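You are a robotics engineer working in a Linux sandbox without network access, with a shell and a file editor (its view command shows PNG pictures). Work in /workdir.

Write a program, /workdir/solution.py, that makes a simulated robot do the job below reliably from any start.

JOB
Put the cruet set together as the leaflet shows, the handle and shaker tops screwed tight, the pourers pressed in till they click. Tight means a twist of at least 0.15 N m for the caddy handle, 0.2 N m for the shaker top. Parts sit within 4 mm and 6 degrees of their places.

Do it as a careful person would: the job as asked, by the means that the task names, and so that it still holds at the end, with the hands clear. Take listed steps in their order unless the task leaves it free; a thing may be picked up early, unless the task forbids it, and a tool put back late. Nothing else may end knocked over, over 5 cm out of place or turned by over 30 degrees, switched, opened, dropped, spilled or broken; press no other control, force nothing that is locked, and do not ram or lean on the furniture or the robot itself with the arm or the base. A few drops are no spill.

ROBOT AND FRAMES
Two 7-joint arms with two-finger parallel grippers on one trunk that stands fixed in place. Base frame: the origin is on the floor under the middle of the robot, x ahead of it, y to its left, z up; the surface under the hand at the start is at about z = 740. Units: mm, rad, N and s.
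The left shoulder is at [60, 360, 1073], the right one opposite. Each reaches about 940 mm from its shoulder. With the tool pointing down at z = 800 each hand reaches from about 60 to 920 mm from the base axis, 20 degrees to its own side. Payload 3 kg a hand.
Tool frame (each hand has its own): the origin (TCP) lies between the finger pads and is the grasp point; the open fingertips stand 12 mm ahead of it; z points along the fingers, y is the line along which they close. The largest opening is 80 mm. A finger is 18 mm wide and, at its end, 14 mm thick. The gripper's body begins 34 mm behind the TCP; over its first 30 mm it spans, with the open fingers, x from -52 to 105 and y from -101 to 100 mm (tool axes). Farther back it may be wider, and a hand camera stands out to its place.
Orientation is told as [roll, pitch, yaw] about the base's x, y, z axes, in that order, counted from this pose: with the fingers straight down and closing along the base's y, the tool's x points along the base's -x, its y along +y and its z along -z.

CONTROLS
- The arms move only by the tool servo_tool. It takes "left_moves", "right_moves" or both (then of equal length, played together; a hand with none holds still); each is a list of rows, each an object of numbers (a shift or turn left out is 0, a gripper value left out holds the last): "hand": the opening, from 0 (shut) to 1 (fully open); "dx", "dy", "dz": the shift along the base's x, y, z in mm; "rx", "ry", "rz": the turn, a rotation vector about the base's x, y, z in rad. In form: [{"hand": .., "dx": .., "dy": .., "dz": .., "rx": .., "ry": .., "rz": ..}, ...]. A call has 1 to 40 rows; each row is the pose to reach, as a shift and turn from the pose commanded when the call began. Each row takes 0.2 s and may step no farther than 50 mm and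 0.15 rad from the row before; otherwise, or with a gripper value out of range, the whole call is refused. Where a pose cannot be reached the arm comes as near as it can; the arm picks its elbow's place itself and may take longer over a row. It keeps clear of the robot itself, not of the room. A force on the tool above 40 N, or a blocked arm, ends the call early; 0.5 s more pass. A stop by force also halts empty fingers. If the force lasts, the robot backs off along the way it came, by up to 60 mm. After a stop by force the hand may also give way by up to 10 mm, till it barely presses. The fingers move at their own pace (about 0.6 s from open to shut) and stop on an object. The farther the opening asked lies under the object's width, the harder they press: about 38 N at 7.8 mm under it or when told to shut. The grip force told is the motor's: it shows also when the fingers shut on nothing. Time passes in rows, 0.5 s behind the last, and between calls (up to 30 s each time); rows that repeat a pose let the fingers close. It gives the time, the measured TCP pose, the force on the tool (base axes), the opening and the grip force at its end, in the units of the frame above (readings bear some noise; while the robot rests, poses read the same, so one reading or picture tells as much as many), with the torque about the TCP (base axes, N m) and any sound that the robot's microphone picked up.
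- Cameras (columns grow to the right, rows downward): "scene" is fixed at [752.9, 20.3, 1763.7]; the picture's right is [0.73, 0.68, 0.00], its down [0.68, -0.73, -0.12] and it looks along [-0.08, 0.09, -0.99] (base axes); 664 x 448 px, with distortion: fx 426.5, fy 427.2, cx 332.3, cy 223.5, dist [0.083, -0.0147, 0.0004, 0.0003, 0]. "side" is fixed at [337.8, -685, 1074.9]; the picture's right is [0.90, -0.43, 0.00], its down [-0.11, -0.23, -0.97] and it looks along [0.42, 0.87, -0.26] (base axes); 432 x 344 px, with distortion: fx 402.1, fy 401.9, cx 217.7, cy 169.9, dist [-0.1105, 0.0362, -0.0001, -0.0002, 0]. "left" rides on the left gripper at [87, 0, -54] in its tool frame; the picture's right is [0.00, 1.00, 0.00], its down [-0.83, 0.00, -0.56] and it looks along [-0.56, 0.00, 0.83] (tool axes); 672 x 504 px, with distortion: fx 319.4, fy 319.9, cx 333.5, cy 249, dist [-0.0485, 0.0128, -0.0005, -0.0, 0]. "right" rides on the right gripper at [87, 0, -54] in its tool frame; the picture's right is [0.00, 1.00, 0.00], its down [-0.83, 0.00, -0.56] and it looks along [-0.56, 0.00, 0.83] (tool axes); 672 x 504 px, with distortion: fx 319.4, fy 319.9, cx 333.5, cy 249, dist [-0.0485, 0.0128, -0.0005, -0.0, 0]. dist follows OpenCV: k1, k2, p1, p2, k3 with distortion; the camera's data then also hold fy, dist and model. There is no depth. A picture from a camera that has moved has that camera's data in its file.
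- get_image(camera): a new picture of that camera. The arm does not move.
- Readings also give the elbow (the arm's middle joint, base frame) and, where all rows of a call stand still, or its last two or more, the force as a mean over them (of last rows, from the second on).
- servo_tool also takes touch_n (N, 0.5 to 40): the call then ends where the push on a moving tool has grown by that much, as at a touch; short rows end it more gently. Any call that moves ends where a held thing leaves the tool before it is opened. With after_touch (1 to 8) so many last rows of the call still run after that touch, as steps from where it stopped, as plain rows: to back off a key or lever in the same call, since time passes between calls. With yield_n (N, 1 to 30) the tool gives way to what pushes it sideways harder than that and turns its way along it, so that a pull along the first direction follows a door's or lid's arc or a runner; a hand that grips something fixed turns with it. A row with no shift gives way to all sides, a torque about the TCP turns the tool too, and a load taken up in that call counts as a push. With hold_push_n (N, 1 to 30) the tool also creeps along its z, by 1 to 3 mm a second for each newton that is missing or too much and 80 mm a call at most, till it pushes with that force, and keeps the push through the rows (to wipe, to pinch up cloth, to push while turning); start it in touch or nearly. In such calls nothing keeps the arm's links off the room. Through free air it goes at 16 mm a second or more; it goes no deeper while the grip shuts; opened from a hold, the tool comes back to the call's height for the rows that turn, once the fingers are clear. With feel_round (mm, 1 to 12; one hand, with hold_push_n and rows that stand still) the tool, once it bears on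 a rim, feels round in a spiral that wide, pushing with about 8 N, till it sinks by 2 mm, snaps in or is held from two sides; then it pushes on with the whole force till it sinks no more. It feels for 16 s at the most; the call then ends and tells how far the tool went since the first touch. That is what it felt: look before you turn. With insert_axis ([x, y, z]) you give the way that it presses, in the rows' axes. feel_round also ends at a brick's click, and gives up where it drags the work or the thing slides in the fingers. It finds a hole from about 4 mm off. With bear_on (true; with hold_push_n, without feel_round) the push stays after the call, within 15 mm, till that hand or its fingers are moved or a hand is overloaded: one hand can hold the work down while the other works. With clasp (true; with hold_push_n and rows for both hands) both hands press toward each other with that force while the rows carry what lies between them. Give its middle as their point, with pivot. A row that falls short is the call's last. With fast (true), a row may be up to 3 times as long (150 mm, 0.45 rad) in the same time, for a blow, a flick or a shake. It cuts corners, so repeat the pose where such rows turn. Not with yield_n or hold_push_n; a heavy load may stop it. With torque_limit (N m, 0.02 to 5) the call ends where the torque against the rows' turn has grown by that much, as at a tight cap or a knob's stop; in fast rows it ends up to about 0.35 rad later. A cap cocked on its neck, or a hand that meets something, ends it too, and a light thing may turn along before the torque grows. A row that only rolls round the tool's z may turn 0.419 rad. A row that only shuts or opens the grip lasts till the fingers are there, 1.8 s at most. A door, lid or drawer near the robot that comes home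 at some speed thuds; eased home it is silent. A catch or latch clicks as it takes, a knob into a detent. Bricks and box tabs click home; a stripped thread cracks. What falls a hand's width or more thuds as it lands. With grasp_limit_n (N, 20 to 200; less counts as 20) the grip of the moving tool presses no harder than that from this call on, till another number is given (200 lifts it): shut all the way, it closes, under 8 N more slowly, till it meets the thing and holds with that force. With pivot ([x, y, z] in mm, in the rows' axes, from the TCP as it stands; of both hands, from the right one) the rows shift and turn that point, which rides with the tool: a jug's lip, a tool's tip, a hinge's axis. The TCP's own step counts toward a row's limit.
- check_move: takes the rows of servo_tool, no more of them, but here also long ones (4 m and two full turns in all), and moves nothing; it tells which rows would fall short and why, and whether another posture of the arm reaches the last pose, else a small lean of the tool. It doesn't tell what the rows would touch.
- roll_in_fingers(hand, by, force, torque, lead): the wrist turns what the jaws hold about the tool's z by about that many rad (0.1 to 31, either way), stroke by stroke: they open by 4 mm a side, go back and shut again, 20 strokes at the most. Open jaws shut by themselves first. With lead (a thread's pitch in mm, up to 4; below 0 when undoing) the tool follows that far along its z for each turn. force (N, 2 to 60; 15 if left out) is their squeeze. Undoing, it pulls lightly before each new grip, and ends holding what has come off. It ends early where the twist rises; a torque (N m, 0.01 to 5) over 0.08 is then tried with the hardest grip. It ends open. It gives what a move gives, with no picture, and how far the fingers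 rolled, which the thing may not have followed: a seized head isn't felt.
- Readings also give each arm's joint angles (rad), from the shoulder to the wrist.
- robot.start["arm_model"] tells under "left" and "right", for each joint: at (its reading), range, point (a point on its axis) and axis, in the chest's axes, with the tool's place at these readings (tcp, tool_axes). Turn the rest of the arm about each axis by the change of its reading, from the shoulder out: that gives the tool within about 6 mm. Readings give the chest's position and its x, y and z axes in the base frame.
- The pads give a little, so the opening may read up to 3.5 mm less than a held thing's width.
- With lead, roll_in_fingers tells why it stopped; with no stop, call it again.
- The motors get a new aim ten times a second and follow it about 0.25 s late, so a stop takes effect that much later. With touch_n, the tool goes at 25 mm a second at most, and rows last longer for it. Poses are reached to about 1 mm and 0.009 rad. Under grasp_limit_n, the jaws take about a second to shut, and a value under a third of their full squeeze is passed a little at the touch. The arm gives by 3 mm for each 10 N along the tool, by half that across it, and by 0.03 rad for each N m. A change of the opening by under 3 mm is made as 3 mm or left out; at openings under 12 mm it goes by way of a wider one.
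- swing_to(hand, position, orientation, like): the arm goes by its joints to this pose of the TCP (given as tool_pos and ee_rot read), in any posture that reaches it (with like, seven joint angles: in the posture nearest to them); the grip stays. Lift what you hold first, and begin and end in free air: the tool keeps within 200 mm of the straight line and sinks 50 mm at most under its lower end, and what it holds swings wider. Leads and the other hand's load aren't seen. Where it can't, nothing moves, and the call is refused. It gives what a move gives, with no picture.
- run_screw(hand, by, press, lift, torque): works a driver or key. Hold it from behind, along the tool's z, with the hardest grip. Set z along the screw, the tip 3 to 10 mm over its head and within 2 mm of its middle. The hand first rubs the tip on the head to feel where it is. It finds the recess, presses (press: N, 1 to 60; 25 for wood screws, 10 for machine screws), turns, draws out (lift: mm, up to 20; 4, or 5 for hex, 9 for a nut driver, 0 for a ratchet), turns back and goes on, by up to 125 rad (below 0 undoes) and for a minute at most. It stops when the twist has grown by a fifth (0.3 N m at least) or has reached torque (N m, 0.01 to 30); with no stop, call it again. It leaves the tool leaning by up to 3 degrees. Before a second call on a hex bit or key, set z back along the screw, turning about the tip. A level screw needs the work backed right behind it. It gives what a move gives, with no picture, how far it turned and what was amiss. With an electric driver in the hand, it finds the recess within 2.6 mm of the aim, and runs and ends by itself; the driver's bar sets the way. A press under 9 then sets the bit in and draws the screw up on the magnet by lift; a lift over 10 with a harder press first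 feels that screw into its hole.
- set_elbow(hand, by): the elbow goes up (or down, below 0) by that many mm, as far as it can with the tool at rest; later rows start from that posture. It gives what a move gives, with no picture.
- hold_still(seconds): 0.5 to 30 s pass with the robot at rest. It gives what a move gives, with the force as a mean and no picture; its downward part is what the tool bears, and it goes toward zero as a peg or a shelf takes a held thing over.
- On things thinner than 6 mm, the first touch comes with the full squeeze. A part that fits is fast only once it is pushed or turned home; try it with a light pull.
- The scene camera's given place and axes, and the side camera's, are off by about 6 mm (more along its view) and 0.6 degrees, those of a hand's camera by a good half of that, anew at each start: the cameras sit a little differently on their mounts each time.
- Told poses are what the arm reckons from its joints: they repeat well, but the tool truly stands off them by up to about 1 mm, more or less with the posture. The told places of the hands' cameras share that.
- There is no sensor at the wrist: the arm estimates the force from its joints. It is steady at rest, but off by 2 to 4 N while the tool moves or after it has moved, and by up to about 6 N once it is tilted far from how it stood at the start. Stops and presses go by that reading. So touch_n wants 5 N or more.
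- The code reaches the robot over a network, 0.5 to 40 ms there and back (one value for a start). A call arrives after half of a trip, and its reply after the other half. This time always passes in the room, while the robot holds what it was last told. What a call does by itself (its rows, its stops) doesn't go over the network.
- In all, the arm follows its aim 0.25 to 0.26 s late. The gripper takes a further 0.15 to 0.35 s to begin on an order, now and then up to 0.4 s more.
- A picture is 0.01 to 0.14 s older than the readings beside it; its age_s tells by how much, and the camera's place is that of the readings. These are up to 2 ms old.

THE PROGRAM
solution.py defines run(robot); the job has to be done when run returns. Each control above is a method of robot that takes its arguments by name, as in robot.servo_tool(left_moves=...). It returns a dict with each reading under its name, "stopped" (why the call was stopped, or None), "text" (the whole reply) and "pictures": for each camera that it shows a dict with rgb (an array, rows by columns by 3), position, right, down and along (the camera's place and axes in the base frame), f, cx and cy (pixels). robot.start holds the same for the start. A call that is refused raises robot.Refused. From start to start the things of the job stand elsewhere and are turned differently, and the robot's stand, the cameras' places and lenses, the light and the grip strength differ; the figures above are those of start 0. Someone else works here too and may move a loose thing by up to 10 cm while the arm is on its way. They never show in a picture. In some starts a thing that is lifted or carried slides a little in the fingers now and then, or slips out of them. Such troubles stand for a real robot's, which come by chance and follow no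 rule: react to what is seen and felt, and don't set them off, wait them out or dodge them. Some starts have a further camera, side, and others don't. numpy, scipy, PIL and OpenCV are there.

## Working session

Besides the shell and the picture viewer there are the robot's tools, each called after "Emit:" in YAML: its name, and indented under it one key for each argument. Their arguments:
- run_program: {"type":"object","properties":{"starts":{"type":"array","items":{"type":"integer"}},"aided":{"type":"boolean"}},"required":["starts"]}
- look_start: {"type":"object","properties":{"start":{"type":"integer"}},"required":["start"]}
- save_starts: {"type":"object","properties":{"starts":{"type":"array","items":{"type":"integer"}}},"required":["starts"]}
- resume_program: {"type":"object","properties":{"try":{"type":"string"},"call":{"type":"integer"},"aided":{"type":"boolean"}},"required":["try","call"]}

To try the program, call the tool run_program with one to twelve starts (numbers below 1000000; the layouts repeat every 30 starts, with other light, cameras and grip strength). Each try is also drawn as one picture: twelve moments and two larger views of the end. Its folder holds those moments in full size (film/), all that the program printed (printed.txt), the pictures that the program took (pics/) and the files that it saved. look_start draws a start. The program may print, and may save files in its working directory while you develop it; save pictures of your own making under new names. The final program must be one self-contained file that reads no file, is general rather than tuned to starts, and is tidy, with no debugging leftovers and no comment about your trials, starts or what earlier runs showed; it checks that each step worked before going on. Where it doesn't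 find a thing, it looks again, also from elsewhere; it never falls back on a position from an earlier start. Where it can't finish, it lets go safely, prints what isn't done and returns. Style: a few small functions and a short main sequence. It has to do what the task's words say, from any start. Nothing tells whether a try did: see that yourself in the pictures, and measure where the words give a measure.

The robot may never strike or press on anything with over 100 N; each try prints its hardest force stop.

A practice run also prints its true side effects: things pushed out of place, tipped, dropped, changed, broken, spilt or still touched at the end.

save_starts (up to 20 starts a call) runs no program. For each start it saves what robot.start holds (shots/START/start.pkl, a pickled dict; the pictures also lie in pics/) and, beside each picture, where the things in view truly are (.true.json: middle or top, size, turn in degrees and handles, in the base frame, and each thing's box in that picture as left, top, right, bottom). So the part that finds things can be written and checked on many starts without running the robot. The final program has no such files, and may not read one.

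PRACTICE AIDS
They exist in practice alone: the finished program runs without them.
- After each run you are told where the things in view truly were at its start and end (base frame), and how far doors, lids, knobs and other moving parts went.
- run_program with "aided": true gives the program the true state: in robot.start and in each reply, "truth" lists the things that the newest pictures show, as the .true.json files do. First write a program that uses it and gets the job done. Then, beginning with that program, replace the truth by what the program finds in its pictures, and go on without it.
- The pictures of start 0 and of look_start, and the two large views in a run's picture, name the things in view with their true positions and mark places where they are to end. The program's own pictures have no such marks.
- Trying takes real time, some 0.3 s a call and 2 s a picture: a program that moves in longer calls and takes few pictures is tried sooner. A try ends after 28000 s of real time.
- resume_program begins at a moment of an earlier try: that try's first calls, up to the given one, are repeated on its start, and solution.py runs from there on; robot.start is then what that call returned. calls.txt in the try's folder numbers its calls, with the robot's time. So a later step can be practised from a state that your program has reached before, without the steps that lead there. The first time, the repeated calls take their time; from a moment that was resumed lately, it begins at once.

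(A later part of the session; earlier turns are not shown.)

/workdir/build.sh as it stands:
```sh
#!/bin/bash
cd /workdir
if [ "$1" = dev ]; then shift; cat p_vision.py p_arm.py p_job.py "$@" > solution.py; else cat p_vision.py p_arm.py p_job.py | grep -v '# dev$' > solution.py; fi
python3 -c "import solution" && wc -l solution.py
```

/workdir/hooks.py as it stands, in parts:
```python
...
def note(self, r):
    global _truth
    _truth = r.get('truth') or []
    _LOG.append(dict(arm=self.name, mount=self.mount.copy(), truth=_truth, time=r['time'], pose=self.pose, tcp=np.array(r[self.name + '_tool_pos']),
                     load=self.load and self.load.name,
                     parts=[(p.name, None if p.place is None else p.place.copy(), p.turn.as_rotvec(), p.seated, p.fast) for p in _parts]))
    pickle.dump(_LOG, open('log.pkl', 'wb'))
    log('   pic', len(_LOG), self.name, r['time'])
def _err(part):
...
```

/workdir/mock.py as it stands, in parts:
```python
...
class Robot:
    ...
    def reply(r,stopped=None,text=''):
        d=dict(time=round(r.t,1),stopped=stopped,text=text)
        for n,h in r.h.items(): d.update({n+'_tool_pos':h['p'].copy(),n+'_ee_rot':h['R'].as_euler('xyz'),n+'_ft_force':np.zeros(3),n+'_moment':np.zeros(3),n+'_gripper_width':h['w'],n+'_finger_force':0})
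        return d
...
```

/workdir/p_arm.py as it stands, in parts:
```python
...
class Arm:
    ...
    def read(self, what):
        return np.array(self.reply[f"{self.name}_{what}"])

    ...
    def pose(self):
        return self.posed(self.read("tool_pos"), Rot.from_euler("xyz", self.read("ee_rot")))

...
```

Emit:
run_program:
  starts: [1,2,8,9,10,12,13,15,16,17,18,19]
  aided: true

```text
start 1: the program crashed; ended at 6 s after 3 calls; force stops 0; side effects: none; picture: runs/019_start1/film.png
truly, at the start (base frame, mm): caddy base middle [791.0, 91.0, 774.0], turned -84.0 degrees; gallery plate middle [708.0, 363.0, 759.0], turned -103.0 degrees; oil bottle middle [802.0, -130.0, 806.0], turned 98.0 degrees; vinegar bottle middle [816.0, -229.0, 806.0], turned 98.0 degrees; shaker jar middle [728.0, -140.0, 790.0], turned 98.0 degrees; shaker jar middle [742.0, -239.0, 790.0], turned 98.0 degrees; caddy handle middle [788.0, 235.0, 804.0], turned 77.0 degrees; pourer middle [824.0, 383.0, 775.0], turned 77.0 degrees; pourer middle [807.0, 310.0, 775.0], turned 77.0 degrees; shaker top middle [657.0, -151.0, 754.0], turned 98.0 degrees; shaker top middle [671.0, -250.0, 754.0], turned 98.0 degrees
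truly, at the end (base frame, mm): caddy base middle [791.0, 91.0, 774.0], turned -84.0 degrees; gallery plate middle [708.0, 363.0, 759.0], turned -103.0 degrees; oil bottle middle [802.0, -130.0, 806.0], turned 98.0 degrees; vinegar bottle middle [816.0, -229.0, 806.0], turned 98.0 degrees; shaker jar middle [728.0, -140.0, 790.0], turned 98.0 degrees; shaker jar middle [742.0, -239.0, 790.0], turned 98.0 degrees; caddy handle middle [788.0, 235.0, 804.0], turned 77.0 degrees; pourer middle [824.0, 383.0, 775.0], turned 77.0 degrees; pourer middle [807.0, 310.0, 775.0], turned 77.0 degrees; shaker top middle [657.0, -151.0, 754.0], turned 98.0 degrees; shaker top middle [671.0, -250.0, 754.0], turned 98.0 degrees; grey bottle tray middle [737.0, -190.0, 747.0], turned -82.0 degrees
Traceback (most recent call last):
  File "solution.py", line 931, in run
    spot = survey(left, right, parts)
  File "solution.py", line 832, in survey
    calibrate(arm, base, FAR_STATIONS, 300)
    ~~~~~~~~~^^^^^^^^^^^^^^^^^^^^^^^^^^^^^^
  File "solution.py", line 483, in calibrate
    views = [arm.look_at(base.place, *stations[first])]
             ~~~~~~~~~~~^^^^^^^^^^^^^^^^^^^^^^^^^^^^^^
  File "solution.py", line 466, in look_at
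    return self.look()
           ~~~~~~~~~^^
  File "solution.py", line 456, in look
    position = reply[f"{self.name}_tool_pos"] - np.dot([42.0, 93.5], [data["down"], data["along"]])
               ~~~~~^^^^^^^^^^^^^^^^^^^^^^^^^
KeyError: 'right_tool_pos'

start 2: the program crashed; ended at 4 s after 3 calls; force stops 0; side effects: none; picture: runs/019_start2/film.png
truly, at the start (base frame, mm): caddy base middle [692.0, -34.0, 774.0], turned -3.0 degrees; gallery plate middle [696.0, 220.0, 759.0], turned -75.0 degrees; oil bottle middle [809.0, -216.0, 806.0], turned 85.0 degrees; vinegar bottle middle [800.0, -316.0, 806.0], turned 85.0 degrees; shaker jar middle [734.0, -210.0, 790.0], turned 85.0 degrees; shaker jar middle [725.0, -309.0, 790.0], turned 85.0 degrees; caddy handle middle [826.0, 143.0, 804.0], turned 105.0 degrees; pourer middle [789.0, 290.0, 775.0], turned 105.0 degrees; pourer middle [808.0, 218.0, 775.0], turned 105.0 degrees; shaker top middle [663.0, -204.0, 754.0], turned 85.0 degrees; shaker top middle [655.0, -303.0, 754.0], turned 85.0 degrees; grey bottle tray middle [732.0, -260.0, 747.0], turned -95.0 degrees; grey caddy tray middle [726.0, 202.0, 750.0], turned -75.0 degrees
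truly, at the end (base frame, mm): caddy base middle [692.0, -34.0, 774.0], turned -3.0 degrees; gallery plate middle [696.0, 220.0, 759.0], turned -75.0 degrees; oil bottle middle [809.0, -216.0, 806.0], turned 85.0 degrees; vinegar bottle middle [800.0, -316.0, 806.0], turned 85.0 degrees; shaker jar middle [734.0, -210.0, 790.0], turned 85.0 degrees; shaker jar middle [725.0, -309.0, 790.0], turned 85.0 degrees; caddy handle middle [826.0, 143.0, 804.0], turned 105.0 degrees; pourer middle [789.0, 290.0, 775.0], turned 105.0 degrees; pourer middle [808.0, 218.0, 775.0], turned 105.0 degrees; shaker top middle [663.0, -204.0, 754.0], turned 85.0 degrees; shaker top middle [655.0, -303.0, 754.0], turned 85.0 degrees
Traceback (most recent call last):
  File "solution.py", line 931, in run
    spot = survey(left, right, parts)
  File "solution.py", line 832, in survey
    calibrate(arm, base, FAR_STATIONS, 300)
    ~~~~~~~~~^^^^^^^^^^^^^^^^^^^^^^^^^^^^^^
  File "solution.py", line 483, in calibrate
    views = [arm.look_at(base.place, *stations[first])]
             ~~~~~~~~~~~^^^^^^^^^^^^^^^^^^^^^^^^^^^^^^
  File "solution.py", line 466, in look_at
    return self.look()
           ~~~~~~~~~^^
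  File "solution.py", line 456, in look
    position = reply[f"{self.name}_tool_pos"] - np.dot([42.0, 93.5], [data["down"], data["along"]])
               ~~~~~^^^^^^^^^^^^^^^^^^^^^^^^^
KeyError: 'right_tool_pos'

start 8: the program crashed; ended at 4 s after 3 calls; force stops 0; side effects: none; picture: runs/019_start8/film.png
truly, at the start (base frame, mm): caddy base middle [643.0, 45.0, 774.0], turned 25.0 degrees; gallery plate middle [613.0, 311.0, 759.0], turned -92.0 degrees; oil bottle middle [729.0, -159.0, 806.0], turned 90.0 degrees; vinegar bottle middle [729.0, -259.0, 806.0], turned 90.0 degrees; shaker jar middle [654.0, -159.0, 790.0], turned 90.0 degrees; shaker jar middle [654.0, -259.0, 790.0], turned 90.0 degrees; caddy handle middle [716.0, 200.0, 804.0], turned 88.0 degrees; pourer middle [723.0, 352.0, 775.0], turned 88.0 degrees; pourer middle [720.0, 277.0, 775.0], turned 88.0 degrees; shaker top middle [583.0, -159.0, 754.0], turned 90.0 degrees; shaker top middle [583.0, -259.0, 754.0], turned 90.0 degrees; grey caddy tray middle [637.0, 285.0, 750.0], turned -92.0 degrees; grey bottle tray middle [656.0, -209.0, 747.0], turned -90.0 degrees; cruet leaflet middle [882.0, 151.0, 873.0], turned -90.0 degrees
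truly, at the end (base frame, mm): caddy base middle [643.0, 45.0, 774.0], turned 25.0 degrees; gallery plate middle [613.0, 311.0, 759.0], turned -92.0 degrees; oil bottle middle [729.0, -159.0, 806.0], turned 90.0 degrees; vinegar bottle middle [729.0, -259.0, 806.0], turned 90.0 degrees; shaker jar middle [654.0, -159.0, 790.0], turned 90.0 degrees; shaker jar middle [654.0, -259.0, 790.0], turned 90.0 degrees; caddy handle middle [716.0, 200.0, 804.0], turned 88.0 degrees; pourer middle [723.0, 352.0, 775.0], turned 88.0 degrees; pourer middle [720.0, 277.0, 775.0], turned 88.0 degrees; shaker top middle [583.0, -159.0, 754.0], turned 90.0 degrees; shaker top middle [583.0, -259.0, 754.0], turned 90.0 degrees; grey bottle tray middle [656.0, -209.0, 747.0], turned -90.0 degrees; grey caddy tray middle [637.0, 285.0, 750.0], turned -92.0 degrees
Traceback (most recent call last):
  File "solution.py", line 931, in run
    spot = survey(left, right, parts)
  File "solution.py", line 832, in survey
    calibrate(arm, base, FAR_STATIONS, 300)
    ~~~~~~~~~^^^^^^^^^^^^^^^^^^^^^^^^^^^^^^
  File "solution.py", line 483, in calibrate
    views = [arm.look_at(base.place, *stations[first])]
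             ~~~~~~~~~~~^^^^^^^^^^^^^^^^^^^^^^^^^^^^^^
  File "solution.py", line 466, in look_at
    return self.look()
           ~~~~~~~~~^^
  File "solution.py", line 456, in look
    position = reply[f"{self.name}_tool_pos"] - np.dot([42.0, 93.5], [data["down"], data["along"]])
               ~~~~~^^^^^^^^^^^^^^^^^^^^^^^^^
KeyError: 'right_tool_pos'

start 9: the program crashed; ended at 4 s after 3 calls; force stops 0; side effects: none; picture: runs/019_start9/film.png
truly, at the start (base frame, mm): caddy base middle [657.0, 97.0, 774.0], turned 156.0 degrees; gallery plate middle [659.0, 357.0, 759.0], turned -87.0 degrees; oil bottle middle [767.0, -137.0, 806.0], turned 86.0 degrees; vinegar bottle middle [760.0, -236.0, 806.0], turned 86.0 degrees; shaker jar middle [692.0, -131.0, 790.0], turned 86.0 degrees; shaker jar middle [685.0, -231.0, 790.0], turned 86.0 degrees; caddy handle middle [771.0, 256.0, 804.0], turned 93.0 degrees; pourer middle [764.0, 408.0, 775.0], turned 93.0 degrees; pourer middle [768.0, 333.0, 775.0], turned 93.0 degrees; shaker top middle [621.0, -126.0, 754.0], turned 86.0 degrees; shaker top middle [614.0, -226.0, 754.0], turned 86.0 degrees; grey bottle tray middle [691.0, -181.0, 747.0], turned -94.0 degrees; tea towel middle [840.0, -449.0, 763.0], its own corners [[973.0, -362.0, 762.0], [956.0, -446.0, 741.0], [743.0, -486.0, 741.0], [863.0, -422.0, 785.0]], 24% lying open
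truly, at the end (base frame, mm): caddy base middle [657.0, 97.0, 774.0], turned 156.0 degrees; gallery plate middle [659.0, 357.0, 759.0], turned -87.0 degrees; oil bottle middle [767.0, -137.0, 806.0], turned 86.0 degrees; vinegar bottle middle [760.0, -236.0, 806.0], turned 86.0 degrees; shaker jar middle [692.0, -131.0, 790.0], turned 86.0 degrees; shaker jar middle [685.0, -231.0, 790.0], turned 86.0 degrees; caddy handle middle [771.0, 256.0, 804.0], turned 93.0 degrees; pourer middle [764.0, 408.0, 775.0], turned 93.0 degrees; pourer middle [768.0, 333.0, 775.0], turned 93.0 degrees; shaker top middle [621.0, -126.0, 754.0], turned 86.0 degrees; shaker top middle [614.0, -226.0, 754.0], turned 86.0 degrees; grey bottle tray middle [691.0, -181.0, 747.0], turned -94.0 degrees; grey caddy tray middle [685.0, 334.0, 750.0], turned -87.0 degrees
Traceback (most recent call last):
  File "solution.py", line 931, in run
    spot = survey(left, right, parts)
  File "solution.py", line 832, in survey
    calibrate(arm, base, FAR_STATIONS, 300)
    ~~~~~~~~~^^^^^^^^^^^^^^^^^^^^^^^^^^^^^^
  File "solution.py", line 483, in calibrate
    views = [arm.look_at(base.place, *stations[first])]
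             ~~~~~~~~~~~^^^^^^^^^^^^^^^^^^^^^^^^^^^^^^
  File "solution.py", line 466, in look_at
    return self.look()
           ~~~~~~~~~^^
  File "solution.py", line 456, in look
    position = reply[f"{self.name}_tool_pos"] - np.dot([42.0, 93.5], [data["down"], data["along"]])
               ~~~~~^^^^^^^^^^^^^^^^^^^^^^^^^
KeyError: 'right_tool_pos'

start 10: the program crashed; ended at 4 s after 3 calls; force stops 0; side effects: none; picture: runs/019_start10/film.png
truly, at the start (base frame, mm): caddy base middle [645.0, 55.0, 774.0], turned -82.0 degrees; gallery plate middle [644.0, 362.0, 759.0], turned -81.0 degrees; oil bottle middle [753.0, -135.0, 806.0], turned 97.0 degrees; vinegar bottle middle [765.0, -235.0, 806.0], turned 97.0 degrees; shaker jar middle [679.0, -144.0, 790.0], turned 97.0 degrees; shaker jar middle [691.0, -244.0, 790.0], turned 97.0 degrees; caddy handle middle [767.0, 273.0, 804.0], turned 99.0 degrees; pourer middle [744.0, 423.0, 775.0], turned 99.0 degrees; pourer middle [756.0, 349.0, 775.0], turned 99.0 degrees; shaker top middle [608.0, -153.0, 754.0], turned 97.0 degrees; shaker top middle [620.0, -252.0, 754.0], turned 97.0 degrees; grey bottle tray middle [687.0, -194.0, 747.0], turned -83.0 degrees; tea towel middle [840.0, -449.0, 763.0], its own corners [[973.0, -362.0, 762.0], [956.0, -446.0, 741.0], [743.0, -486.0, 741.0], [863.0, -422.0, 785.0]], 24% lying open
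truly, at the end (base frame, mm): caddy base middle [645.0, 55.0, 774.0], turned -82.0 degrees; gallery plate middle [644.0, 362.0, 759.0], turned -81.0 degrees; oil bottle middle [753.0, -135.0, 806.0], turned 97.0 degrees; vinegar bottle middle [765.0, -235.0, 806.0], turned 97.0 degrees; shaker jar middle [679.0, -144.0, 790.0], turned 97.0 degrees; shaker jar middle [691.0, -244.0, 790.0], turned 97.0 degrees; caddy handle middle [767.0, 273.0, 804.0], turned 99.0 degrees; pourer middle [744.0, 423.0, 775.0], turned 99.0 degrees; pourer middle [756.0, 349.0, 775.0], turned 99.0 degrees; shaker top middle [608.0, -153.0, 754.0], turned 97.0 degrees; shaker top middle [620.0, -252.0, 754.0], turned 97.0 degrees; grey bottle tray middle [687.0, -194.0, 747.0], turned -83.0 degrees; grey caddy tray middle [673.0, 341.0, 750.0], turned -81.0 degrees
Traceback (most recent call last):
  File "solution.py", line 931, in run
    spot = survey(left, right, parts)
  File "solution.py", line 832, in survey
    calibrate(arm, base, FAR_STATIONS, 300)
    ~~~~~~~~~^^^^^^^^^^^^^^^^^^^^^^^^^^^^^^
  File "solution.py", line 483, in calibrate
    views = [arm.look_at(base.place, *stations[first])]
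             ~~~~~~~~~~~^^^^^^^^^^^^^^^^^^^^^^^^^^^^^^
  File "solution.py", line 466, in look_at
    return self.look()
           ~~~~~~~~~^^
  File "solution.py", line 456, in look
    position = reply[f"{self.name}_tool_pos"] - np.dot([42.0, 93.5], [data["down"], data["along"]])
               ~~~~~^^^^^^^^^^^^^^^^^^^^^^^^^
KeyError: 'right_tool_pos'

start 12: the program crashed; ended at 4 s after 3 calls; force stops 0; side effects: none; picture: runs/019_start12/film.png
truly, at the start (base frame, mm): caddy base middle [720.0, 114.0, 774.0], turned -54.0 degrees; gallery plate middle [710.0, 390.0, 759.0], turned -90.0 degrees; oil bottle middle [813.0, -80.0, 806.0], turned 90.0 degrees; vinegar bottle middle [814.0, -180.0, 806.0], turned 90.0 degrees; shaker jar middle [738.0, -80.0, 790.0], turned 90.0 degrees; shaker jar middle [739.0, -180.0, 790.0], turned 90.0 degrees; caddy handle middle [817.0, 283.0, 804.0], turned 90.0 degrees; pourer middle [818.0, 435.0, 775.0], turned 90.0 degrees; pourer middle [818.0, 360.0, 775.0], turned 90.0 degrees; shaker top middle [667.0, -81.0, 754.0], turned 90.0 degrees; shaker top middle [668.0, -181.0, 754.0], turned 90.0 degrees; grey bottle tray middle [740.0, -130.0, 747.0], turned -90.0 degrees; grey caddy tray middle [735.0, 365.0, 750.0], turned -90.0 degrees; tea towel middle [890.0, -399.0, 763.0], its own corners [[1023.0, -312.0, 762.0], [1006.0, -396.0, 741.0], [793.0, -436.0, 741.0], [913.0, -372.0, 785.0]], 24% lying open
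truly, at the end (base frame, mm): caddy base middle [720.0, 114.0, 774.0], turned -54.0 degrees; gallery plate middle [710.0, 390.0, 759.0], turned -90.0 degrees; oil bottle middle [813.0, -80.0, 806.0], turned 90.0 degrees; vinegar bottle middle [814.0, -180.0, 806.0], turned 90.0 degrees; shaker jar middle [738.0, -80.0, 790.0], turned 90.0 degrees; shaker jar middle [739.0, -180.0, 790.0], turned 90.0 degrees; caddy handle middle [817.0, 283.0, 804.0], turned 90.0 degrees; pourer middle [818.0, 435.0, 775.0], turned 90.0 degrees; pourer middle [818.0, 360.0, 775.0], turned 90.0 degrees; shaker top middle [667.0, -81.0, 754.0], turned 90.0 degrees; shaker top middle [668.0, -181.0, 754.0], turned 90.0 degrees; grey bottle tray middle [740.0, -130.0, 747.0], turned -90.0 degrees
Traceback (most recent call last):
  File "solution.py", line 931, in run
    spot = survey(left, right, parts)
  File "solution.py", line 832, in survey
    calibrate(arm, base, FAR_STATIONS, 300)
    ~~~~~~~~~^^^^^^^^^^^^^^^^^^^^^^^^^^^^^^
  File "solution.py", line 483, in calibrate
    views = [arm.look_at(base.place, *stations[first])]
             ~~~~~~~~~~~^^^^^^^^^^^^^^^^^^^^^^^^^^^^^^
  File "solution.py", line 466, in look_at
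    return self.look()
           ~~~~~~~~~^^
  File "solution.py", line 456, in look
    position = reply[f"{self.name}_tool_pos"] - np.dot([42.0, 93.5], [data["down"], data["along"]])
               ~~~~~^^^^^^^^^^^^^^^^^^^^^^^^^
KeyError: 'right_tool_pos'

start 13: the program crashed; ended at 4 s after 3 calls; force stops 0; side effects: none; picture: runs/019_start13/film.png
truly, at the start (base frame, mm): caddy base middle [575.0, 9.0, 774.0], turned 33.0 degrees; gallery plate middle [600.0, 293.0, 759.0], turned -83.0 degrees; oil bottle middle [726.0, -181.0, 806.0], turned 90.0 degrees; vinegar bottle middle [725.0, -281.0, 806.0], turned 90.0 degrees; shaker jar middle [651.0, -181.0, 790.0], turned 90.0 degrees; shaker jar middle [650.0, -281.0, 790.0], turned 90.0 degrees; caddy handle middle [718.0, 199.0, 804.0], turned 97.0 degrees; pourer middle [702.0, 350.0, 775.0], turned 97.0 degrees; pourer middle [710.0, 275.0, 775.0], turned 97.0 degrees; shaker top middle [580.0, -180.0, 754.0], turned 90.0 degrees; shaker top middle [579.0, -280.0, 754.0], turned 90.0 degrees; grey caddy tray middle [627.0, 271.0, 750.0], turned -83.0 degrees; grey bottle tray middle [653.0, -231.0, 747.0], turned -90.0 degrees; cruet leaflet middle [919.0, 40.0, 873.0], turned -91.0 degrees
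truly, at the end (base frame, mm): caddy base middle [575.0, 9.0, 774.0], turned 33.0 degrees; gallery plate middle [600.0, 293.0, 759.0], turned -83.0 degrees; oil bottle middle [726.0, -181.0, 806.0], turned 90.0 degrees; vinegar bottle middle [725.0, -281.0, 806.0], turned 90.0 degrees; shaker jar middle [651.0, -181.0, 790.0], turned 90.0 degrees; shaker jar middle [650.0, -281.0, 790.0], turned 90.0 degrees; caddy handle middle [718.0, 199.0, 804.0], turned 97.0 degrees; pourer middle [702.0, 350.0, 775.0], turned 97.0 degrees; pourer middle [710.0, 275.0, 775.0], turned 97.0 degrees; shaker top middle [580.0, -180.0, 754.0], turned 90.0 degrees; shaker top middle [579.0, -280.0, 754.0], turned 90.0 degrees; grey bottle tray middle [653.0, -231.0, 747.0], turned -90.0 degrees; grey caddy tray middle [627.0, 271.0, 750.0], turned -83.0 degrees
Traceback (most recent call last):
  File "solution.py", line 931, in run
    spot = survey(left, right, parts)
  File "solution.py", line 832, in survey
    calibrate(arm, base, FAR_STATIONS, 300)
    ~~~~~~~~~^^^^^^^^^^^^^^^^^^^^^^^^^^^^^^
  File "solution.py", line 483, in calibrate
    views = [arm.look_at(base.place, *stations[first])]
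             ~~~~~~~~~~~^^^^^^^^^^^^^^^^^^^^^^^^^^^^^^
  File "solution.py", line 466, in look_at
    return self.look()
           ~~~~~~~~~^^
  File "solution.py", line 456, in look
    position = reply[f"{self.name}_tool_pos"] - np.dot([42.0, 93.5], [data["down"], data["along"]])
               ~~~~~^^^^^^^^^^^^^^^^^^^^^^^^^
KeyError: 'right_tool_pos'

start 15: the program crashed; ended at 4 s after 3 calls; force stops 0; side effects: none; picture: runs/019_start15/film.png
truly, at the start (base frame, mm): caddy base middle [662.0, -17.0, 774.0], turned 98.0 degrees; gallery plate middle [710.0, 265.0, 759.0], turned -86.0 degrees; oil bottle middle [826.0, -210.0, 806.0], turned 91.0 degrees; vinegar bottle middle [828.0, -310.0, 806.0], turned 91.0 degrees; shaker jar middle [751.0, -211.0, 790.0], turned 91.0 degrees; shaker jar middle [753.0, -311.0, 790.0], turned 91.0 degrees; caddy handle middle [824.0, 165.0, 804.0], turned 94.0 degrees; pourer middle [815.0, 317.0, 775.0], turned 94.0 degrees; pourer middle [820.0, 242.0, 775.0], turned 94.0 degrees; shaker top middle [680.0, -212.0, 754.0], turned 91.0 degrees; shaker top middle [682.0, -312.0, 754.0], turned 91.0 degrees; grey caddy tray middle [737.0, 241.0, 750.0], turned -86.0 degrees; grey bottle tray middle [754.0, -261.0, 747.0], turned -89.0 degrees
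truly, at the end (base frame, mm): caddy base middle [662.0, -17.0, 774.0], turned 98.0 degrees; gallery plate middle [710.0, 265.0, 759.0], turned -86.0 degrees; oil bottle middle [826.0, -210.0, 806.0], turned 91.0 degrees; vinegar bottle middle [828.0, -310.0, 806.0], turned 91.0 degrees; shaker jar middle [751.0, -211.0, 790.0], turned 91.0 degrees; shaker jar middle [753.0, -311.0, 790.0], turned 91.0 degrees; caddy handle middle [824.0, 165.0, 804.0], turned 94.0 degrees; pourer middle [815.0, 317.0, 775.0], turned 94.0 degrees; pourer middle [820.0, 242.0, 775.0], turned 94.0 degrees; shaker top middle [680.0, -212.0, 754.0], turned 91.0 degrees; shaker top middle [682.0, -312.0, 754.0], turned 91.0 degrees
Traceback (most recent call last):
  File "solution.py", line 931, in run
    spot = survey(left, right, parts)
  File "solution.py", line 832, in survey
    calibrate(arm, base, FAR_STATIONS, 300)
    ~~~~~~~~~^^^^^^^^^^^^^^^^^^^^^^^^^^^^^^
  File "solution.py", line 483, in calibrate
    views = [arm.look_at(base.place, *stations[first])]
             ~~~~~~~~~~~^^^^^^^^^^^^^^^^^^^^^^^^^^^^^^
  File "solution.py", line 466, in look_at
    return self.look()
           ~~~~~~~~~^^
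  File "solution.py", line 456, in look
    position = reply[f"{self.name}_tool_pos"] - np.dot([42.0, 93.5], [data["down"], data["along"]])
               ~~~~~^^^^^^^^^^^^^^^^^^^^^^^^^
KeyError: 'right_tool_pos'

start 16: the program crashed; ended at 4 s after 3 calls; force stops 0; side effects: none; picture: runs/019_start16/film.png
truly, at the start (base frame, mm): caddy base middle [664.0, 19.0, 774.0], turned -165.0 degrees; gallery plate middle [703.0, 298.0, 759.0], turned -81.0 degrees; oil bottle middle [819.0, -157.0, 806.0], turned 93.0 degrees; vinegar bottle middle [825.0, -257.0, 806.0], turned 93.0 degrees; shaker jar middle [744.0, -161.0, 790.0], turned 93.0 degrees; shaker jar middle [750.0, -261.0, 790.0], turned 93.0 degrees; caddy handle middle [826.0, 210.0, 804.0], turned 99.0 degrees; pourer middle [802.0, 360.0, 775.0], turned 99.0 degrees; pourer middle [815.0, 286.0, 775.0], turned 99.0 degrees; shaker top middle [673.0, -165.0, 754.0], turned 93.0 degrees; shaker top middle [679.0, -265.0, 754.0], turned 93.0 degrees; grey caddy tray middle [732.0, 278.0, 750.0], turned -81.0 degrees; grey bottle tray middle [749.0, -211.0, 747.0], turned -87.0 degrees
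truly, at the end (base frame, mm): caddy base middle [664.0, 19.0, 774.0], turned -165.0 degrees; gallery plate middle [703.0, 298.0, 759.0], turned -81.0 degrees; oil bottle middle [819.0, -157.0, 806.0], turned 93.0 degrees; vinegar bottle middle [825.0, -257.0, 806.0], turned 93.0 degrees; shaker jar middle [744.0, -161.0, 790.0], turned 93.0 degrees; shaker jar middle [750.0, -261.0, 790.0], turned 93.0 degrees; caddy handle middle [826.0, 210.0, 804.0], turned 99.0 degrees; pourer middle [802.0, 360.0, 775.0], turned 99.0 degrees; pourer middle [815.0, 286.0, 775.0], turned 99.0 degrees; shaker top middle [673.0, -165.0, 754.0], turned 93.0 degrees; shaker top middle [679.0, -265.0, 754.0], turned 93.0 degrees; grey bottle tray middle [749.0, -211.0, 747.0], turned -87.0 degrees
Traceback (most recent call last):
  File "solution.py", line 931, in run
    spot = survey(left, right, parts)
  File "solution.py", line 832, in survey
    calibrate(arm, base, FAR_STATIONS, 300)
    ~~~~~~~~~^^^^^^^^^^^^^^^^^^^^^^^^^^^^^^
  File "solution.py", line 483, in calibrate
    views = [arm.look_at(base.place, *stations[first])]
             ~~~~~~~~~~~^^^^^^^^^^^^^^^^^^^^^^^^^^^^^^
  File "solution.py", line 466, in look_at
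    return self.look()
           ~~~~~~~~~^^
  File "solution.py", line 456, in look
    position = reply[f"{self.name}_tool_pos"] - np.dot([42.0, 93.5], [data["down"], data["along"]])
               ~~~~~^^^^^^^^^^^^^^^^^^^^^^^^^
KeyError: 'right_tool_pos'

start 17: the program crashed; ended at 4 s after 3 calls; force stops 0; side effects: none; picture: runs/019_start17/film.png
truly, at the start (base frame, mm): caddy base middle [628.0, 55.0, 774.0], turned 5.0 degrees; gallery plate middle [660.0, 340.0, 759.0], turned -90.0 degrees; oil bottle middle [759.0, -136.0, 806.0], turned 88.0 degrees; vinegar bottle middle [755.0, -236.0, 806.0], turned 88.0 degrees; shaker jar middle [684.0, -133.0, 790.0], turned 88.0 degrees; shaker jar middle [680.0, -233.0, 790.0], turned 88.0 degrees; caddy handle middle [767.0, 233.0, 804.0], turned 90.0 degrees; pourer middle [768.0, 385.0, 775.0], turned 90.0 degrees; pourer middle [768.0, 310.0, 775.0], turned 90.0 degrees; shaker top middle [613.0, -130.0, 754.0], turned 88.0 degrees; shaker top middle [609.0, -230.0, 754.0], turned 88.0 degrees; grey bottle tray middle [684.0, -183.0, 747.0], turned -92.0 degrees; grey caddy tray middle [685.0, 315.0, 750.0], turned -90.0 degrees; cruet leaflet middle [926.0, -3.0, 873.0], turned -91.0 degrees
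truly, at the end (base frame, mm): caddy base middle [628.0, 55.0, 774.0], turned 5.0 degrees; gallery plate middle [660.0, 340.0, 759.0], turned -90.0 degrees; oil bottle middle [759.0, -136.0, 806.0], turned 88.0 degrees; vinegar bottle middle [755.0, -236.0, 806.0], turned 88.0 degrees; shaker jar middle [684.0, -133.0, 790.0], turned 88.0 degrees; shaker jar middle [680.0, -233.0, 790.0], turned 88.0 degrees; caddy handle middle [767.0, 233.0, 804.0], turned 90.0 degrees; pourer middle [768.0, 385.0, 775.0], turned 90.0 degrees; pourer middle [768.0, 310.0, 775.0], turned 90.0 degrees; shaker top middle [613.0, -130.0, 754.0], turned 88.0 degrees; shaker top middle [609.0, -230.0, 754.0], turned 88.0 degrees; grey bottle tray middle [684.0, -183.0, 747.0], turned -92.0 degrees; grey caddy tray middle [685.0, 315.0, 750.0], turned -90.0 degrees
Traceback (most recent call last):
  File "solution.py", line 931, in run
    spot = survey(left, right, parts)
  File "solution.py", line 832, in survey
    calibrate(arm, base, FAR_STATIONS, 300)
    ~~~~~~~~~^^^^^^^^^^^^^^^^^^^^^^^^^^^^^^
  File "solution.py", line 483, in calibrate
    views = [arm.look_at(base.place, *stations[first])]
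             ~~~~~~~~~~~^^^^^^^^^^^^^^^^^^^^^^^^^^^^^^
  File "solution.py", line 466, in look_at
    return self.look()
           ~~~~~~~~~^^
  File "solution.py", line 456, in look
    position = reply[f"{self.name}_tool_pos"] - np.dot([42.0, 93.5], [data["down"], data["along"]])
               ~~~~~^^^^^^^^^^^^^^^^^^^^^^^^^
KeyError: 'right_tool_pos'

start 18: the program crashed; ended at 3 s after 3 calls; force stops 0; side effects: none; picture: runs/019_start18/film.png
truly, at the start (base frame, mm): caddy base middle [611.0, 157.0, 774.0], turned -65.0 degrees; gallery plate middle [609.0, 439.0, 759.0], turned -102.0 degrees; oil bottle middle [720.0, -59.0, 806.0], turned 92.0 degrees; vinegar bottle middle [723.0, -159.0, 806.0], turned 92.0 degrees; shaker jar middle [645.0, -62.0, 790.0], turned 92.0 degrees; shaker jar middle [648.0, -162.0, 790.0], turned 92.0 degrees; caddy handle middle [692.0, 313.0, 804.0], turned 78.0 degrees; pourer middle [724.0, 461.0, 775.0], turned 78.0 degrees; pourer middle [709.0, 388.0, 775.0], turned 78.0 degrees; shaker top middle [574.0, -65.0, 754.0], turned 92.0 degrees; shaker top middle [577.0, -165.0, 754.0], turned 92.0 degrees; grey bottle tray middle [648.0, -112.0, 747.0], turned -88.0 degrees; grey caddy tray middle [629.0, 410.0, 750.0], turned -102.0 degrees; tea towel middle [790.0, -399.0, 763.0], its own corners [[923.0, -312.0, 762.0], [906.0, -396.0, 741.0], [693.0, -436.0, 741.0], [813.0, -372.0, 785.0]], 24% lying open
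truly, at the end (base frame, mm): caddy base middle [611.0, 157.0, 774.0], turned -65.0 degrees; gallery plate middle [609.0, 439.0, 759.0], turned -102.0 degrees; oil bottle middle [720.0, -59.0, 806.0], turned 92.0 degrees; vinegar bottle middle [723.0, -159.0, 806.0], turned 92.0 degrees; shaker jar middle [645.0, -62.0, 790.0], turned 92.0 degrees; shaker jar middle [648.0, -162.0, 790.0], turned 92.0 degrees; caddy handle middle [692.0, 313.0, 804.0], turned 78.0 degrees; pourer middle [724.0, 461.0, 775.0], turned 78.0 degrees; pourer middle [709.0, 388.0, 775.0], turned 78.0 degrees; shaker top middle [574.0, -65.0, 754.0], turned 92.0 degrees; shaker top middle [577.0, -165.0, 754.0], turned 92.0 degrees; grey bottle tray middle [648.0, -112.0, 747.0], turned -88.0 degrees; grey caddy tray middle [629.0, 410.0, 750.0], turned -102.0 degrees
Traceback (most recent call last):
  File "solution.py", line 931, in run
    spot = survey(left, right, parts)
  File "solution.py", line 832, in survey
    calibrate(arm, base, FAR_STATIONS, 300)
    ~~~~~~~~~^^^^^^^^^^^^^^^^^^^^^^^^^^^^^^
  File "solution.py", line 483, in calibrate
    views = [arm.look_at(base.place, *stations[first])]
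             ~~~~~~~~~~~^^^^^^^^^^^^^^^^^^^^^^^^^^^^^^
  File "solution.py", line 466, in look_at
    return self.look()
           ~~~~~~~~~^^
  File "solution.py", line 456, in look
    position = reply[f"{self.name}_tool_pos"] - np.dot([42.0, 93.5], [data["down"], data["along"]])
               ~~~~~^^^^^^^^^^^^^^^^^^^^^^^^^
KeyError: 'right_tool_pos'

start 19: the program crashed; ended at 5 s after 3 calls; force stops 0; side effects: none; picture: runs/019_start19/film.png
truly, at the start (base frame, mm): caddy base middle [734.0, 44.0, 774.0], turned 76.0 degrees; gallery plate middle [707.0, 343.0, 759.0], turned -97.0 degrees; oil bottle middle [812.0, -182.0, 806.0], turned 96.0 degrees; vinegar bottle middle [823.0, -281.0, 806.0], turned 96.0 degrees; shaker jar middle [738.0, -190.0, 790.0], turned 96.0 degrees; shaker jar middle [749.0, -289.0, 790.0], turned 96.0 degrees; caddy handle middle [801.0, 224.0, 804.0], turned 83.0 degrees; pourer middle [820.0, 375.0, 775.0], turned 83.0 degrees; pourer middle [811.0, 301.0, 775.0], turned 83.0 degrees; shaker top middle [667.0, -198.0, 754.0], turned 96.0 degrees; shaker top middle [678.0, -297.0, 754.0], turned 96.0 degrees; grey bottle tray middle [745.0, -240.0, 747.0], turned -84.0 degrees; grey caddy tray middle [729.0, 315.0, 750.0], turned -97.0 degrees
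truly, at the end (base frame, mm): caddy base middle [734.0, 44.0, 774.0], turned 76.0 degrees; gallery plate middle [707.0, 343.0, 759.0], turned -97.0 degrees; oil bottle middle [812.0, -182.0, 806.0], turned 96.0 degrees; vinegar bottle middle [823.0, -281.0, 806.0], turned 96.0 degrees; shaker jar middle [738.0, -190.0, 790.0], turned 96.0 degrees; shaker jar middle [749.0, -289.0, 790.0], turned 96.0 degrees; caddy handle middle [801.0, 224.0, 804.0], turned 83.0 degrees; pourer middle [820.0, 375.0, 775.0], turned 83.0 degrees; pourer middle [811.0, 301.0, 775.0], turned 83.0 degrees; shaker top middle [667.0, -198.0, 754.0], turned 96.0 degrees; shaker top middle [678.0, -297.0, 754.0], turned 96.0 degrees
Traceback (most recent call last):
  File "solution.py", line 931, in run
    spot = survey(left, right, parts)
  File "solution.py", line 832, in survey
    calibrate(arm, base, FAR_STATIONS, 300)
    ~~~~~~~~~^^^^^^^^^^^^^^^^^^^^^^^^^^^^^^
  File "solution.py", line 483, in calibrate
    views = [arm.look_at(base.place, *stations[first])]
             ~~~~~~~~~~~^^^^^^^^^^^^^^^^^^^^^^^^^^^^^^
  File "solution.py", line 466, in look_at
    return self.look()
           ~~~~~~~~~^^
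  File "solution.py", line 456, in look
    position = reply[f"{self.name}_tool_pos"] - np.dot([42.0, 93.5], [data["down"], data["along"]])
               ~~~~~^^^^^^^^^^^^^^^^^^^^^^^^^
KeyError: 'right_tool_pos'
```

```bash
cd /workdir && python3 - <<'EOF'
s=open('p_arm.py').read()
s=s.replace('''position = reply[f"{self.name}_tool_pos"] - np.dot''','''position = self.pose[:3] - np.dot''')
open('p_arm.py','w').write(s)
s=open('hooks.py').read()
s=s.replace("time=r['time'], pose=self.pose, tcp=np.array(r[self.name + '_tool_pos']),","time=self.reply['time'], pose=self.pose,").replace("self.name, r['time'])","self.name, self.reply['time'])")
open('hooks.py','w').write(s)
EOF
cat > stop_early.py <<'EOF'

_stroke = stroke
def stroke(arm, part, *a):
    if part.wound > 4: raise SystemExit
    return _stroke(arm, part, *a)
EOF
./build.sh dev hooks.py stop_early.py
```

```text
985 solution.py
```

Emit:
run_program:
  starts: [1]
  aided: true

```text
start 1: the program ran to its end; ended at 345 s after 224 calls; force stops 0; side effects: cruet handle is still touched; picture: runs/020_start1/film.png
truly, at the start (base frame, mm): caddy base middle [791.0, 91.0, 774.0], turned -84.0 degrees; gallery plate middle [708.0, 363.0, 759.0], turned -103.0 degrees; oil bottle middle [802.0, -130.0, 806.0], turned 98.0 degrees; vinegar bottle middle [816.0, -229.0, 806.0], turned 98.0 degrees; shaker jar middle [728.0, -140.0, 790.0], turned 98.0 degrees; shaker jar middle [742.0, -239.0, 790.0], turned 98.0 degrees; caddy handle middle [788.0, 235.0, 804.0], turned 77.0 degrees; pourer middle [824.0, 383.0, 775.0], turned 77.0 degrees; pourer middle [807.0, 310.0, 775.0], turned 77.0 degrees; shaker top middle [657.0, -151.0, 754.0], turned 98.0 degrees; shaker top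 middle [671.0, -250.0, 754.0], turned 98.0 degrees
truly, at the end (base frame, mm): caddy base middle [476.0, 93.0, 774.0], turned -45.0 degrees; gallery plate middle [477.0, 93.0, 794.0], turned 135.0 degrees; oil bottle middle [802.0, -130.0, 806.0], turned 98.0 degrees; vinegar bottle middle [816.0, -229.0, 806.0], turned 98.0 degrees; shaker jar middle [728.0, -140.0, 790.0], turned 98.0 degrees; shaker jar middle [742.0, -239.0, 790.0], turned 98.0 degrees; caddy handle middle [476.0, 93.0, 862.0], turned -179.0 degrees; pourer middle [823.0, 383.0, 775.0], turned 77.0 degrees; pourer middle [807.0, 310.0, 775.0], turned 77.0 degrees; shaker top middle [657.0, -151.0, 754.0], turned 98.0 degrees; shaker top middle [671.0, -250.0, 754.0], turned 98.0 degrees; grey caddy tray middle [727.0, 333.0, 750.0], turned -103.0 degrees; grey bottle tray middle [737.0, -190.0, 747.0], turned -82.0 degrees
Trouble: the base slipped in the fingers
```

```bash
cd /workdir; cat runs/020_start1/printed.txt | head; grep -v "pic \|search" runs/020_start1/log.txt | cut -c1-190
```

```text
Trouble: the base slipped in the fingers
 calibrate right [791.26  91.13 740.  ] [0.87 0.88 0.88] [-3.27  1.87  3.39  0.24 -0.1   0.04]
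 calibrate left [791.6  90.6 740. ] [0.87 0.86 0.86] [-2.61  1.93  1.07 -0.08 -0.15  0.02]
 sighted gallery plate 300 0.93 [708.02 362.49 755.32] [ 0. -0.  1.]
 sighted handle 300 0.57 [788.5 234.1 745. ] [0. 0. 1.]
     T gallery plate err [ 0.03 -0.53  0.32] true [708.0, 363.0, 759.0] yaw -103.0 tilt 0
     T handle err [ 0.5 -0.9  0. ] true [788.0, 235.0, 804.0] yaw 77.0 tilt 0
 sighted gallery plate 6 0.92 [708.5  362.79 755.22] [ 0.   -0.01  1.  ]
 sighted pourer of the oil bottle 130 0.48 [807.25 309.35 747.  ] [0. 0. 1.]
 sighted pourer of the vinegar bottle 130 0.45 [824.1  382.58 747.  ] [0. 0. 1.]
     T pourer of the oil bottle err [ 0.25 -0.65  0.  ] true [807.0, 310.0, 775.0] yaw 77.0 tilt 0
     T pourer of the vinegar bottle err [ 0.1  -0.42  0.  ] true [824.0, 383.0, 775.0] yaw 77.0 tilt 0
 sighted top of the first jar 300 0.8 [ 671.2  -249.91  745.  ] [0. 0. 1.]
 sighted top of the second jar 300 0.79 [ 656.57 -150.65  745.  ] [0. 0. 1.]
 sighted oil bottle 300 0.6 [ 801.27 -129.62  745.  ] [0. 0. 1.]
 sighted vinegar bottle 300 0.6 [ 815.85 -228.49  745.  ] [0. 0. 1.]
     T top of the first jar err [0.2  0.09 0.  ] true [671.0, -250.0, 754.0] yaw 98.0 tilt 0
     T top of the second jar err [-0.43  0.35  0.  ] true [657.0, -151.0, 754.0] yaw 98.0 tilt 0
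     T oil bottle err [-0.73  0.38  0.  ] true [802.0, -130.0, 806.0] yaw 98.0 tilt 0
     T vinegar bottle err [-0.15  0.51  0.  ] true [816.0, -229.0, 806.0] yaw 98.0 tilt 0
 sighted top of the first jar 6 0.84 [ 671.55 -250.45  745.  ] [0. 0. 1.]
 sighted top of the second jar 6 0.85 [ 656.89 -151.02  745.  ] [0. 0. 1.]
 sighted oil bottle 6 0.67 [ 802.3  -129.99  745.  ] [0. 0. 1.]
 sighted vinegar bottle 6 0.62 [ 816.7  -229.12  745.  ] [0. 0. 1.]
 sighted first jar 130 0.62 [ 742.43 -239.96  745.  ] [0. 0. 1.]
 sighted second jar 130 0.6 [ 728.73 -139.74  745.  ] [0. 0. 1.]
     T first jar err [ 0.43 -0.96  0.  ] true [742.0, -239.0, 790.0] yaw 98.0 tilt 0
     T second jar err [0.73 0.26 0.  ] true [728.0, -140.0, 790.0] yaw 98.0 tilt 0
 sighted base 6 0.85 [791.55  90.52 740.  ] [0. 0. 1.]
     T base err [ 0.55 -0.48  0.  ] true [791.0, 91.0, 774.0] yaw -84.0 tilt 0
   measure base 0.9 [791.28  90.65 740.  ] [-0.27  0.13  0.  ] [ 0.    0.   -0.08]
     T base err [ 0.28 -0.35  0.  ] true [791.0, 91.0, 774.0] yaw -84.0 tilt 0
   measure base 0.88 [792.03  90.7  740.  ] [0.74 0.05 0.  ] [0.   0.   0.11]
     T base err [ 1.03 -0.3   0.  ] true [791.0, 91.0, 774.0] yaw -84.0 tilt 0
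   measure base 0.67 [792.03  90.69 740.  ] [-0.   -0.01  0.  ] [0.   0.   0.03]
     T base err [ 1.03 -0.31  0.  ] true [791.0, 91.0, 774.0] yaw -84.0 tilt 0
 grasp base 74.2 [791.6   91.2  786.1   -0.    -0.04  -0.  ] 23.6 43.4
 carry base 74.2 [814 814 814 814 814 814 814 814 814 814 814 814 814 814] [476.55  93.12   0.    -0.    -0.04   0.68]
   stop 75.5 [791.9   90.2  813.9   -0.    -0.04  -0.  ] [-0.3  0.4  0.6] stopped in row 2 (left hand): the held thing left the tool; the commanded pose is now the measured one []
TROUBLE the base slipped in the fingers
 carry base 75.5 [829 829 830 829 926 829 829 829 829 831 831 831 831 829 829 829 829 829] [466.46 323.39   0.    -0.    -0.04  -0.  ]
   stop 106.6 [466.8  323.5  814.1    0.01  -0.04  -0.  ] [-0.7  0.4 -2.7] stopped in row 11 (left hand): the force on the tool changed by as much as was asked; the commanded pose now lies o
 sighted base 130 0.86 [469.04 322.52 740.  ] [0. 0. 1.]
     T base err [ 0.04 -0.48  0.  ] true [469.0, 323.0, 774.0] yaw -80.0 tilt 0
   measure base 0.89 [469.05 322.44 740.  ] [ 0.01 -0.08  0.  ] [ 0.    0.   -0.08]
     T base err [ 0.05 -0.56  0.  ] true [469.0, 323.0, 774.0] yaw -80.0 tilt 0
   measure base 0.91 [469.37 322.7  740.  ] [0.32 0.26 0.  ] [0.   0.   0.14]
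     T base err [ 0.37 -0.3   0.  ] true [469.0, 323.0, 774.0] yaw -80.0 tilt 0
   measure base 0.73 [469.38 322.88 740.  ] [0.01 0.18 0.  ] [0.   0.   0.02]
     T base err [ 0.38 -0.12  0.  ] true [469.0, 323.0, 774.0] yaw -80.0 tilt 0
 grasp base 129.3 [469.2 322.9 785.7   0.    0.    0. ] 23.2 42.8
 carry base 129.3 [814 814 814 814 814 814 814 814 814 814 814 814 814] [476.74  93.28   0.     0.     0.     0.61]
   measure base 0.71 [477.87  92.09 769.22] [ 0.16 -0.56 -0.03] [ 0.09  0.02 -0.07]
     T base err [1.06 0.08 0.22] true [477.0, 92.0, 803.0] yaw -45.0 tilt 0
   slid [ 0.16 -0.56  0.22]
   stop 152.4 [476.8   93.7  785.8    0.     0.     0.61] [ 0.6 -0.4 -2. ] stopped in row 4 (left hand): the force on the tool changed by as much as was asked; the commanded pose now lies on
 set_down base 152.4 True [ 0.35 -0.16  0.32]
 calibrate left [476.69  93.03 740.  ] [0.91 0.91 0.92 0.89] [-2.64  1.19  0.9  -0.01 -0.23 -0.03]
 calibrate right [476.39  93.27 740.  ] [0.91 0.9  0.93 0.9 ] [-2.53  1.17  4.06  0.35 -0.08  0.11]
===== gallery plate 176.6
 caddy 0.9 [476.62  93.2  740.  ] [  0.     0.   -45.03]
     T base err [0.62 0.2  0.  ] true [476.0, 93.0, 774.0] yaw -45.0 tilt 0
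     T gallery plate err [ 1.51 -8.23  0.22] true [707.0, 371.0, 759.0] yaw -109.0 tilt 0
 sighted gallery plate 6 0.92 [707.21 370.53 755.16] [-0.   -0.01  1.  ]
 sighted pourer of the oil bottle 6 0.43 [807.05 309.56 747.  ] [0. 0. 1.]
 sighted pourer of the vinegar bottle 6 0.38 [824.32 382.8  747.  ] [0. 0. 1.]
     T gallery plate err [ 0.2  -0.49  0.16] true [707.0, 371.0, 759.0] yaw -109.0 tilt 0
   measure gallery plate 0.93 [707.28 370.29 755.5 ] [ 0.06 -0.24  0.34] [-0.24  0.23 -0.08]
     T gallery plate err [ 0.28 -0.72  0.5 ] true [707.0, 371.0, 759.0] yaw -109.0 tilt 0
   measure gallery plate 0.74 [707.35 370.33 755.92] [0.08 0.04 0.42] [-0.04  0.    0.01]
     T gallery plate err [ 0.36 -0.68  0.92] true [707.0, 371.0, 759.0] yaw -109.0 tilt 0
   measure gallery plate 0.62 [707.52 370.76 755.95] [0.17 0.44 0.03] [-0.19  0.1   0.11]
     T gallery plate err [ 0.53 -0.23  0.95] true [707.0, 371.0, 759.0] yaw -109.0 tilt 0
 grasp gallery plate 226.4 [707.2  369.9  760.8   -0.01   0.     2.02] 65.2 42.8
 carry gallery plate 226.4 [781 781 781 781 781 781 781 781 781 781 781 781 781 820 820 820 820] [475.98  93.25   0.    -0.02   0.     0.  ]
   measure gallery plate 0.58 [476.94  92.79 816.07] [ 0.11 -0.48  0.02] [-0.   -0.06  0.17]
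     T gallery plate err [-0.06 -0.22  1.07] true [477.0, 93.0, 819.0] yaw 135.0 tilt 0
   slid [ 0.11 -0.48  0.02]
   stop 257.2 [476.6   94.   795.6   -0.01   0.     0.  ] [ 0.4 -0.1  0.3] stopped in row 9 (left hand): the force on the tool changed by as much as was asked; the commanded pose now lies on
 set_down gallery plate 257.2 True [0.74 0.27 0.77]
 caddy 0.86 [476.85  93.25 790.18] [  0.13  -0.62 -44.79]
   seat gallery plate 0.86 [ 0.01 -0.    0.17] [  0.09  -0.55 -44.78] True True
     T base err [0.85 0.25 0.  ] true [476.0, 93.0, 774.0] yaw -45.0 tilt 0
     T gallery plate err [-0.14 -0.75  0.17] true [477.0, 94.0, 794.0] yaw 135.0 tilt 0
===== handle 265.1
 caddy 0.85 [476.79  93.18 790.01] [  0.26  -0.63 -44.73]
     T gallery plate err [-0.21 -0.82  0.  ] true [477.0, 94.0, 794.0] yaw 135.0 tilt 0
     T handle err [ 0.5 -0.9  0. ] true [788.0, 235.0, 804.0] yaw 77.0 tilt 0
 sighted handle 6 0.7 [788.42 234.58 745.  ] [0. 0. 1.]
 sighted pourer of the oil bottle 6 0.45 [806.66 309.77 747.  ] [0. 0. 1.]
     T handle err [ 0.42 -0.42  0.  ] true [788.0, 235.0, 804.0] yaw 77.0 tilt 0
   measure handle 0.75 [788.04 234.48 745.  ] [-0.38 -0.1   0.  ] [0. 0. 0.]
     T handle err [ 0.04 -0.52  0.  ] true [788.0, 235.0, 804.0] yaw 77.0 tilt 0
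   measure handle 0.76 [788.2  234.56 745.  ] [0.16 0.08 0.  ] [0. 0. 0.]
     T handle err [ 0.2  -0.44  0.  ] true [788.0, 235.0, 804.0] yaw 77.0 tilt 0
   measure handle 0.74 [788.4  234.58 745.  ] [0.21 0.02 0.  ] [0. 0. 0.]
     T handle err [ 0.4  -0.42  0.  ] true [788.0, 235.0, 804.0] yaw 77.0 tilt 0
 grasp handle 288.4 [788.4 234.1 851.9   0.    0.   -0. ] 28.6 42.4
 carry handle 288.4 [875 875 875 875 875 875 875 875 875 875 875 911 911 911 922] [476.8   93.18   0.     0.     0.     1.5 ]
   measure handle 0.61 [477.11  92.68 816.03] [-0.18 -0.15 -0.07] [-0.22  0.36 -0.  ]
     T handle err [1.21 0.22 1.03] true [476.0, 93.0, 874.0] yaw 164.0 tilt 1
   slid [-0.18 -0.15  0.43]
   stop 317.3 [476.5  93.1 911.2   0.   -0.    1.5] [ 1.1 -0.1 -0.2] stopped in row 6 (left hand): the force on the tool changed by as much as was asked; the commanded pose now lies on the r
 set_down handle 317.3 True [-0.54  0.31  0.73]
   stroke 323.0 9 3.0 0.35 [476.5   93.7  910.4    0.    -0.01  -1.5 ] [-1.3  3.5  8.5] [ 0.17  0.02 -0.08]
   measure handle 0.61 [476.24  93.04 804.15] [-0.36 -0.76 -0.57] [0. 0. 0.]
     T handle err [ 0.65 -0.03  1.15] true [476.0, 93.0, 862.0] yaw -7.0 tilt 0
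   stroke 337.1 9 3.0 0.35 [476.4   92.8  905.3   -0.01   0.    -1.5 ] [-2.4 -0.2 11.2] [0.12 0.37 0.03]
   measure handle 0.65 [476.41  92.84 803.77] [-0.09 -0.06 -0.38] [0. 0. 0.]
     T handle err [ 0.82 -0.23  0.77] true [476.0, 93.0, 862.0] yaw -179.0 tilt 0
```

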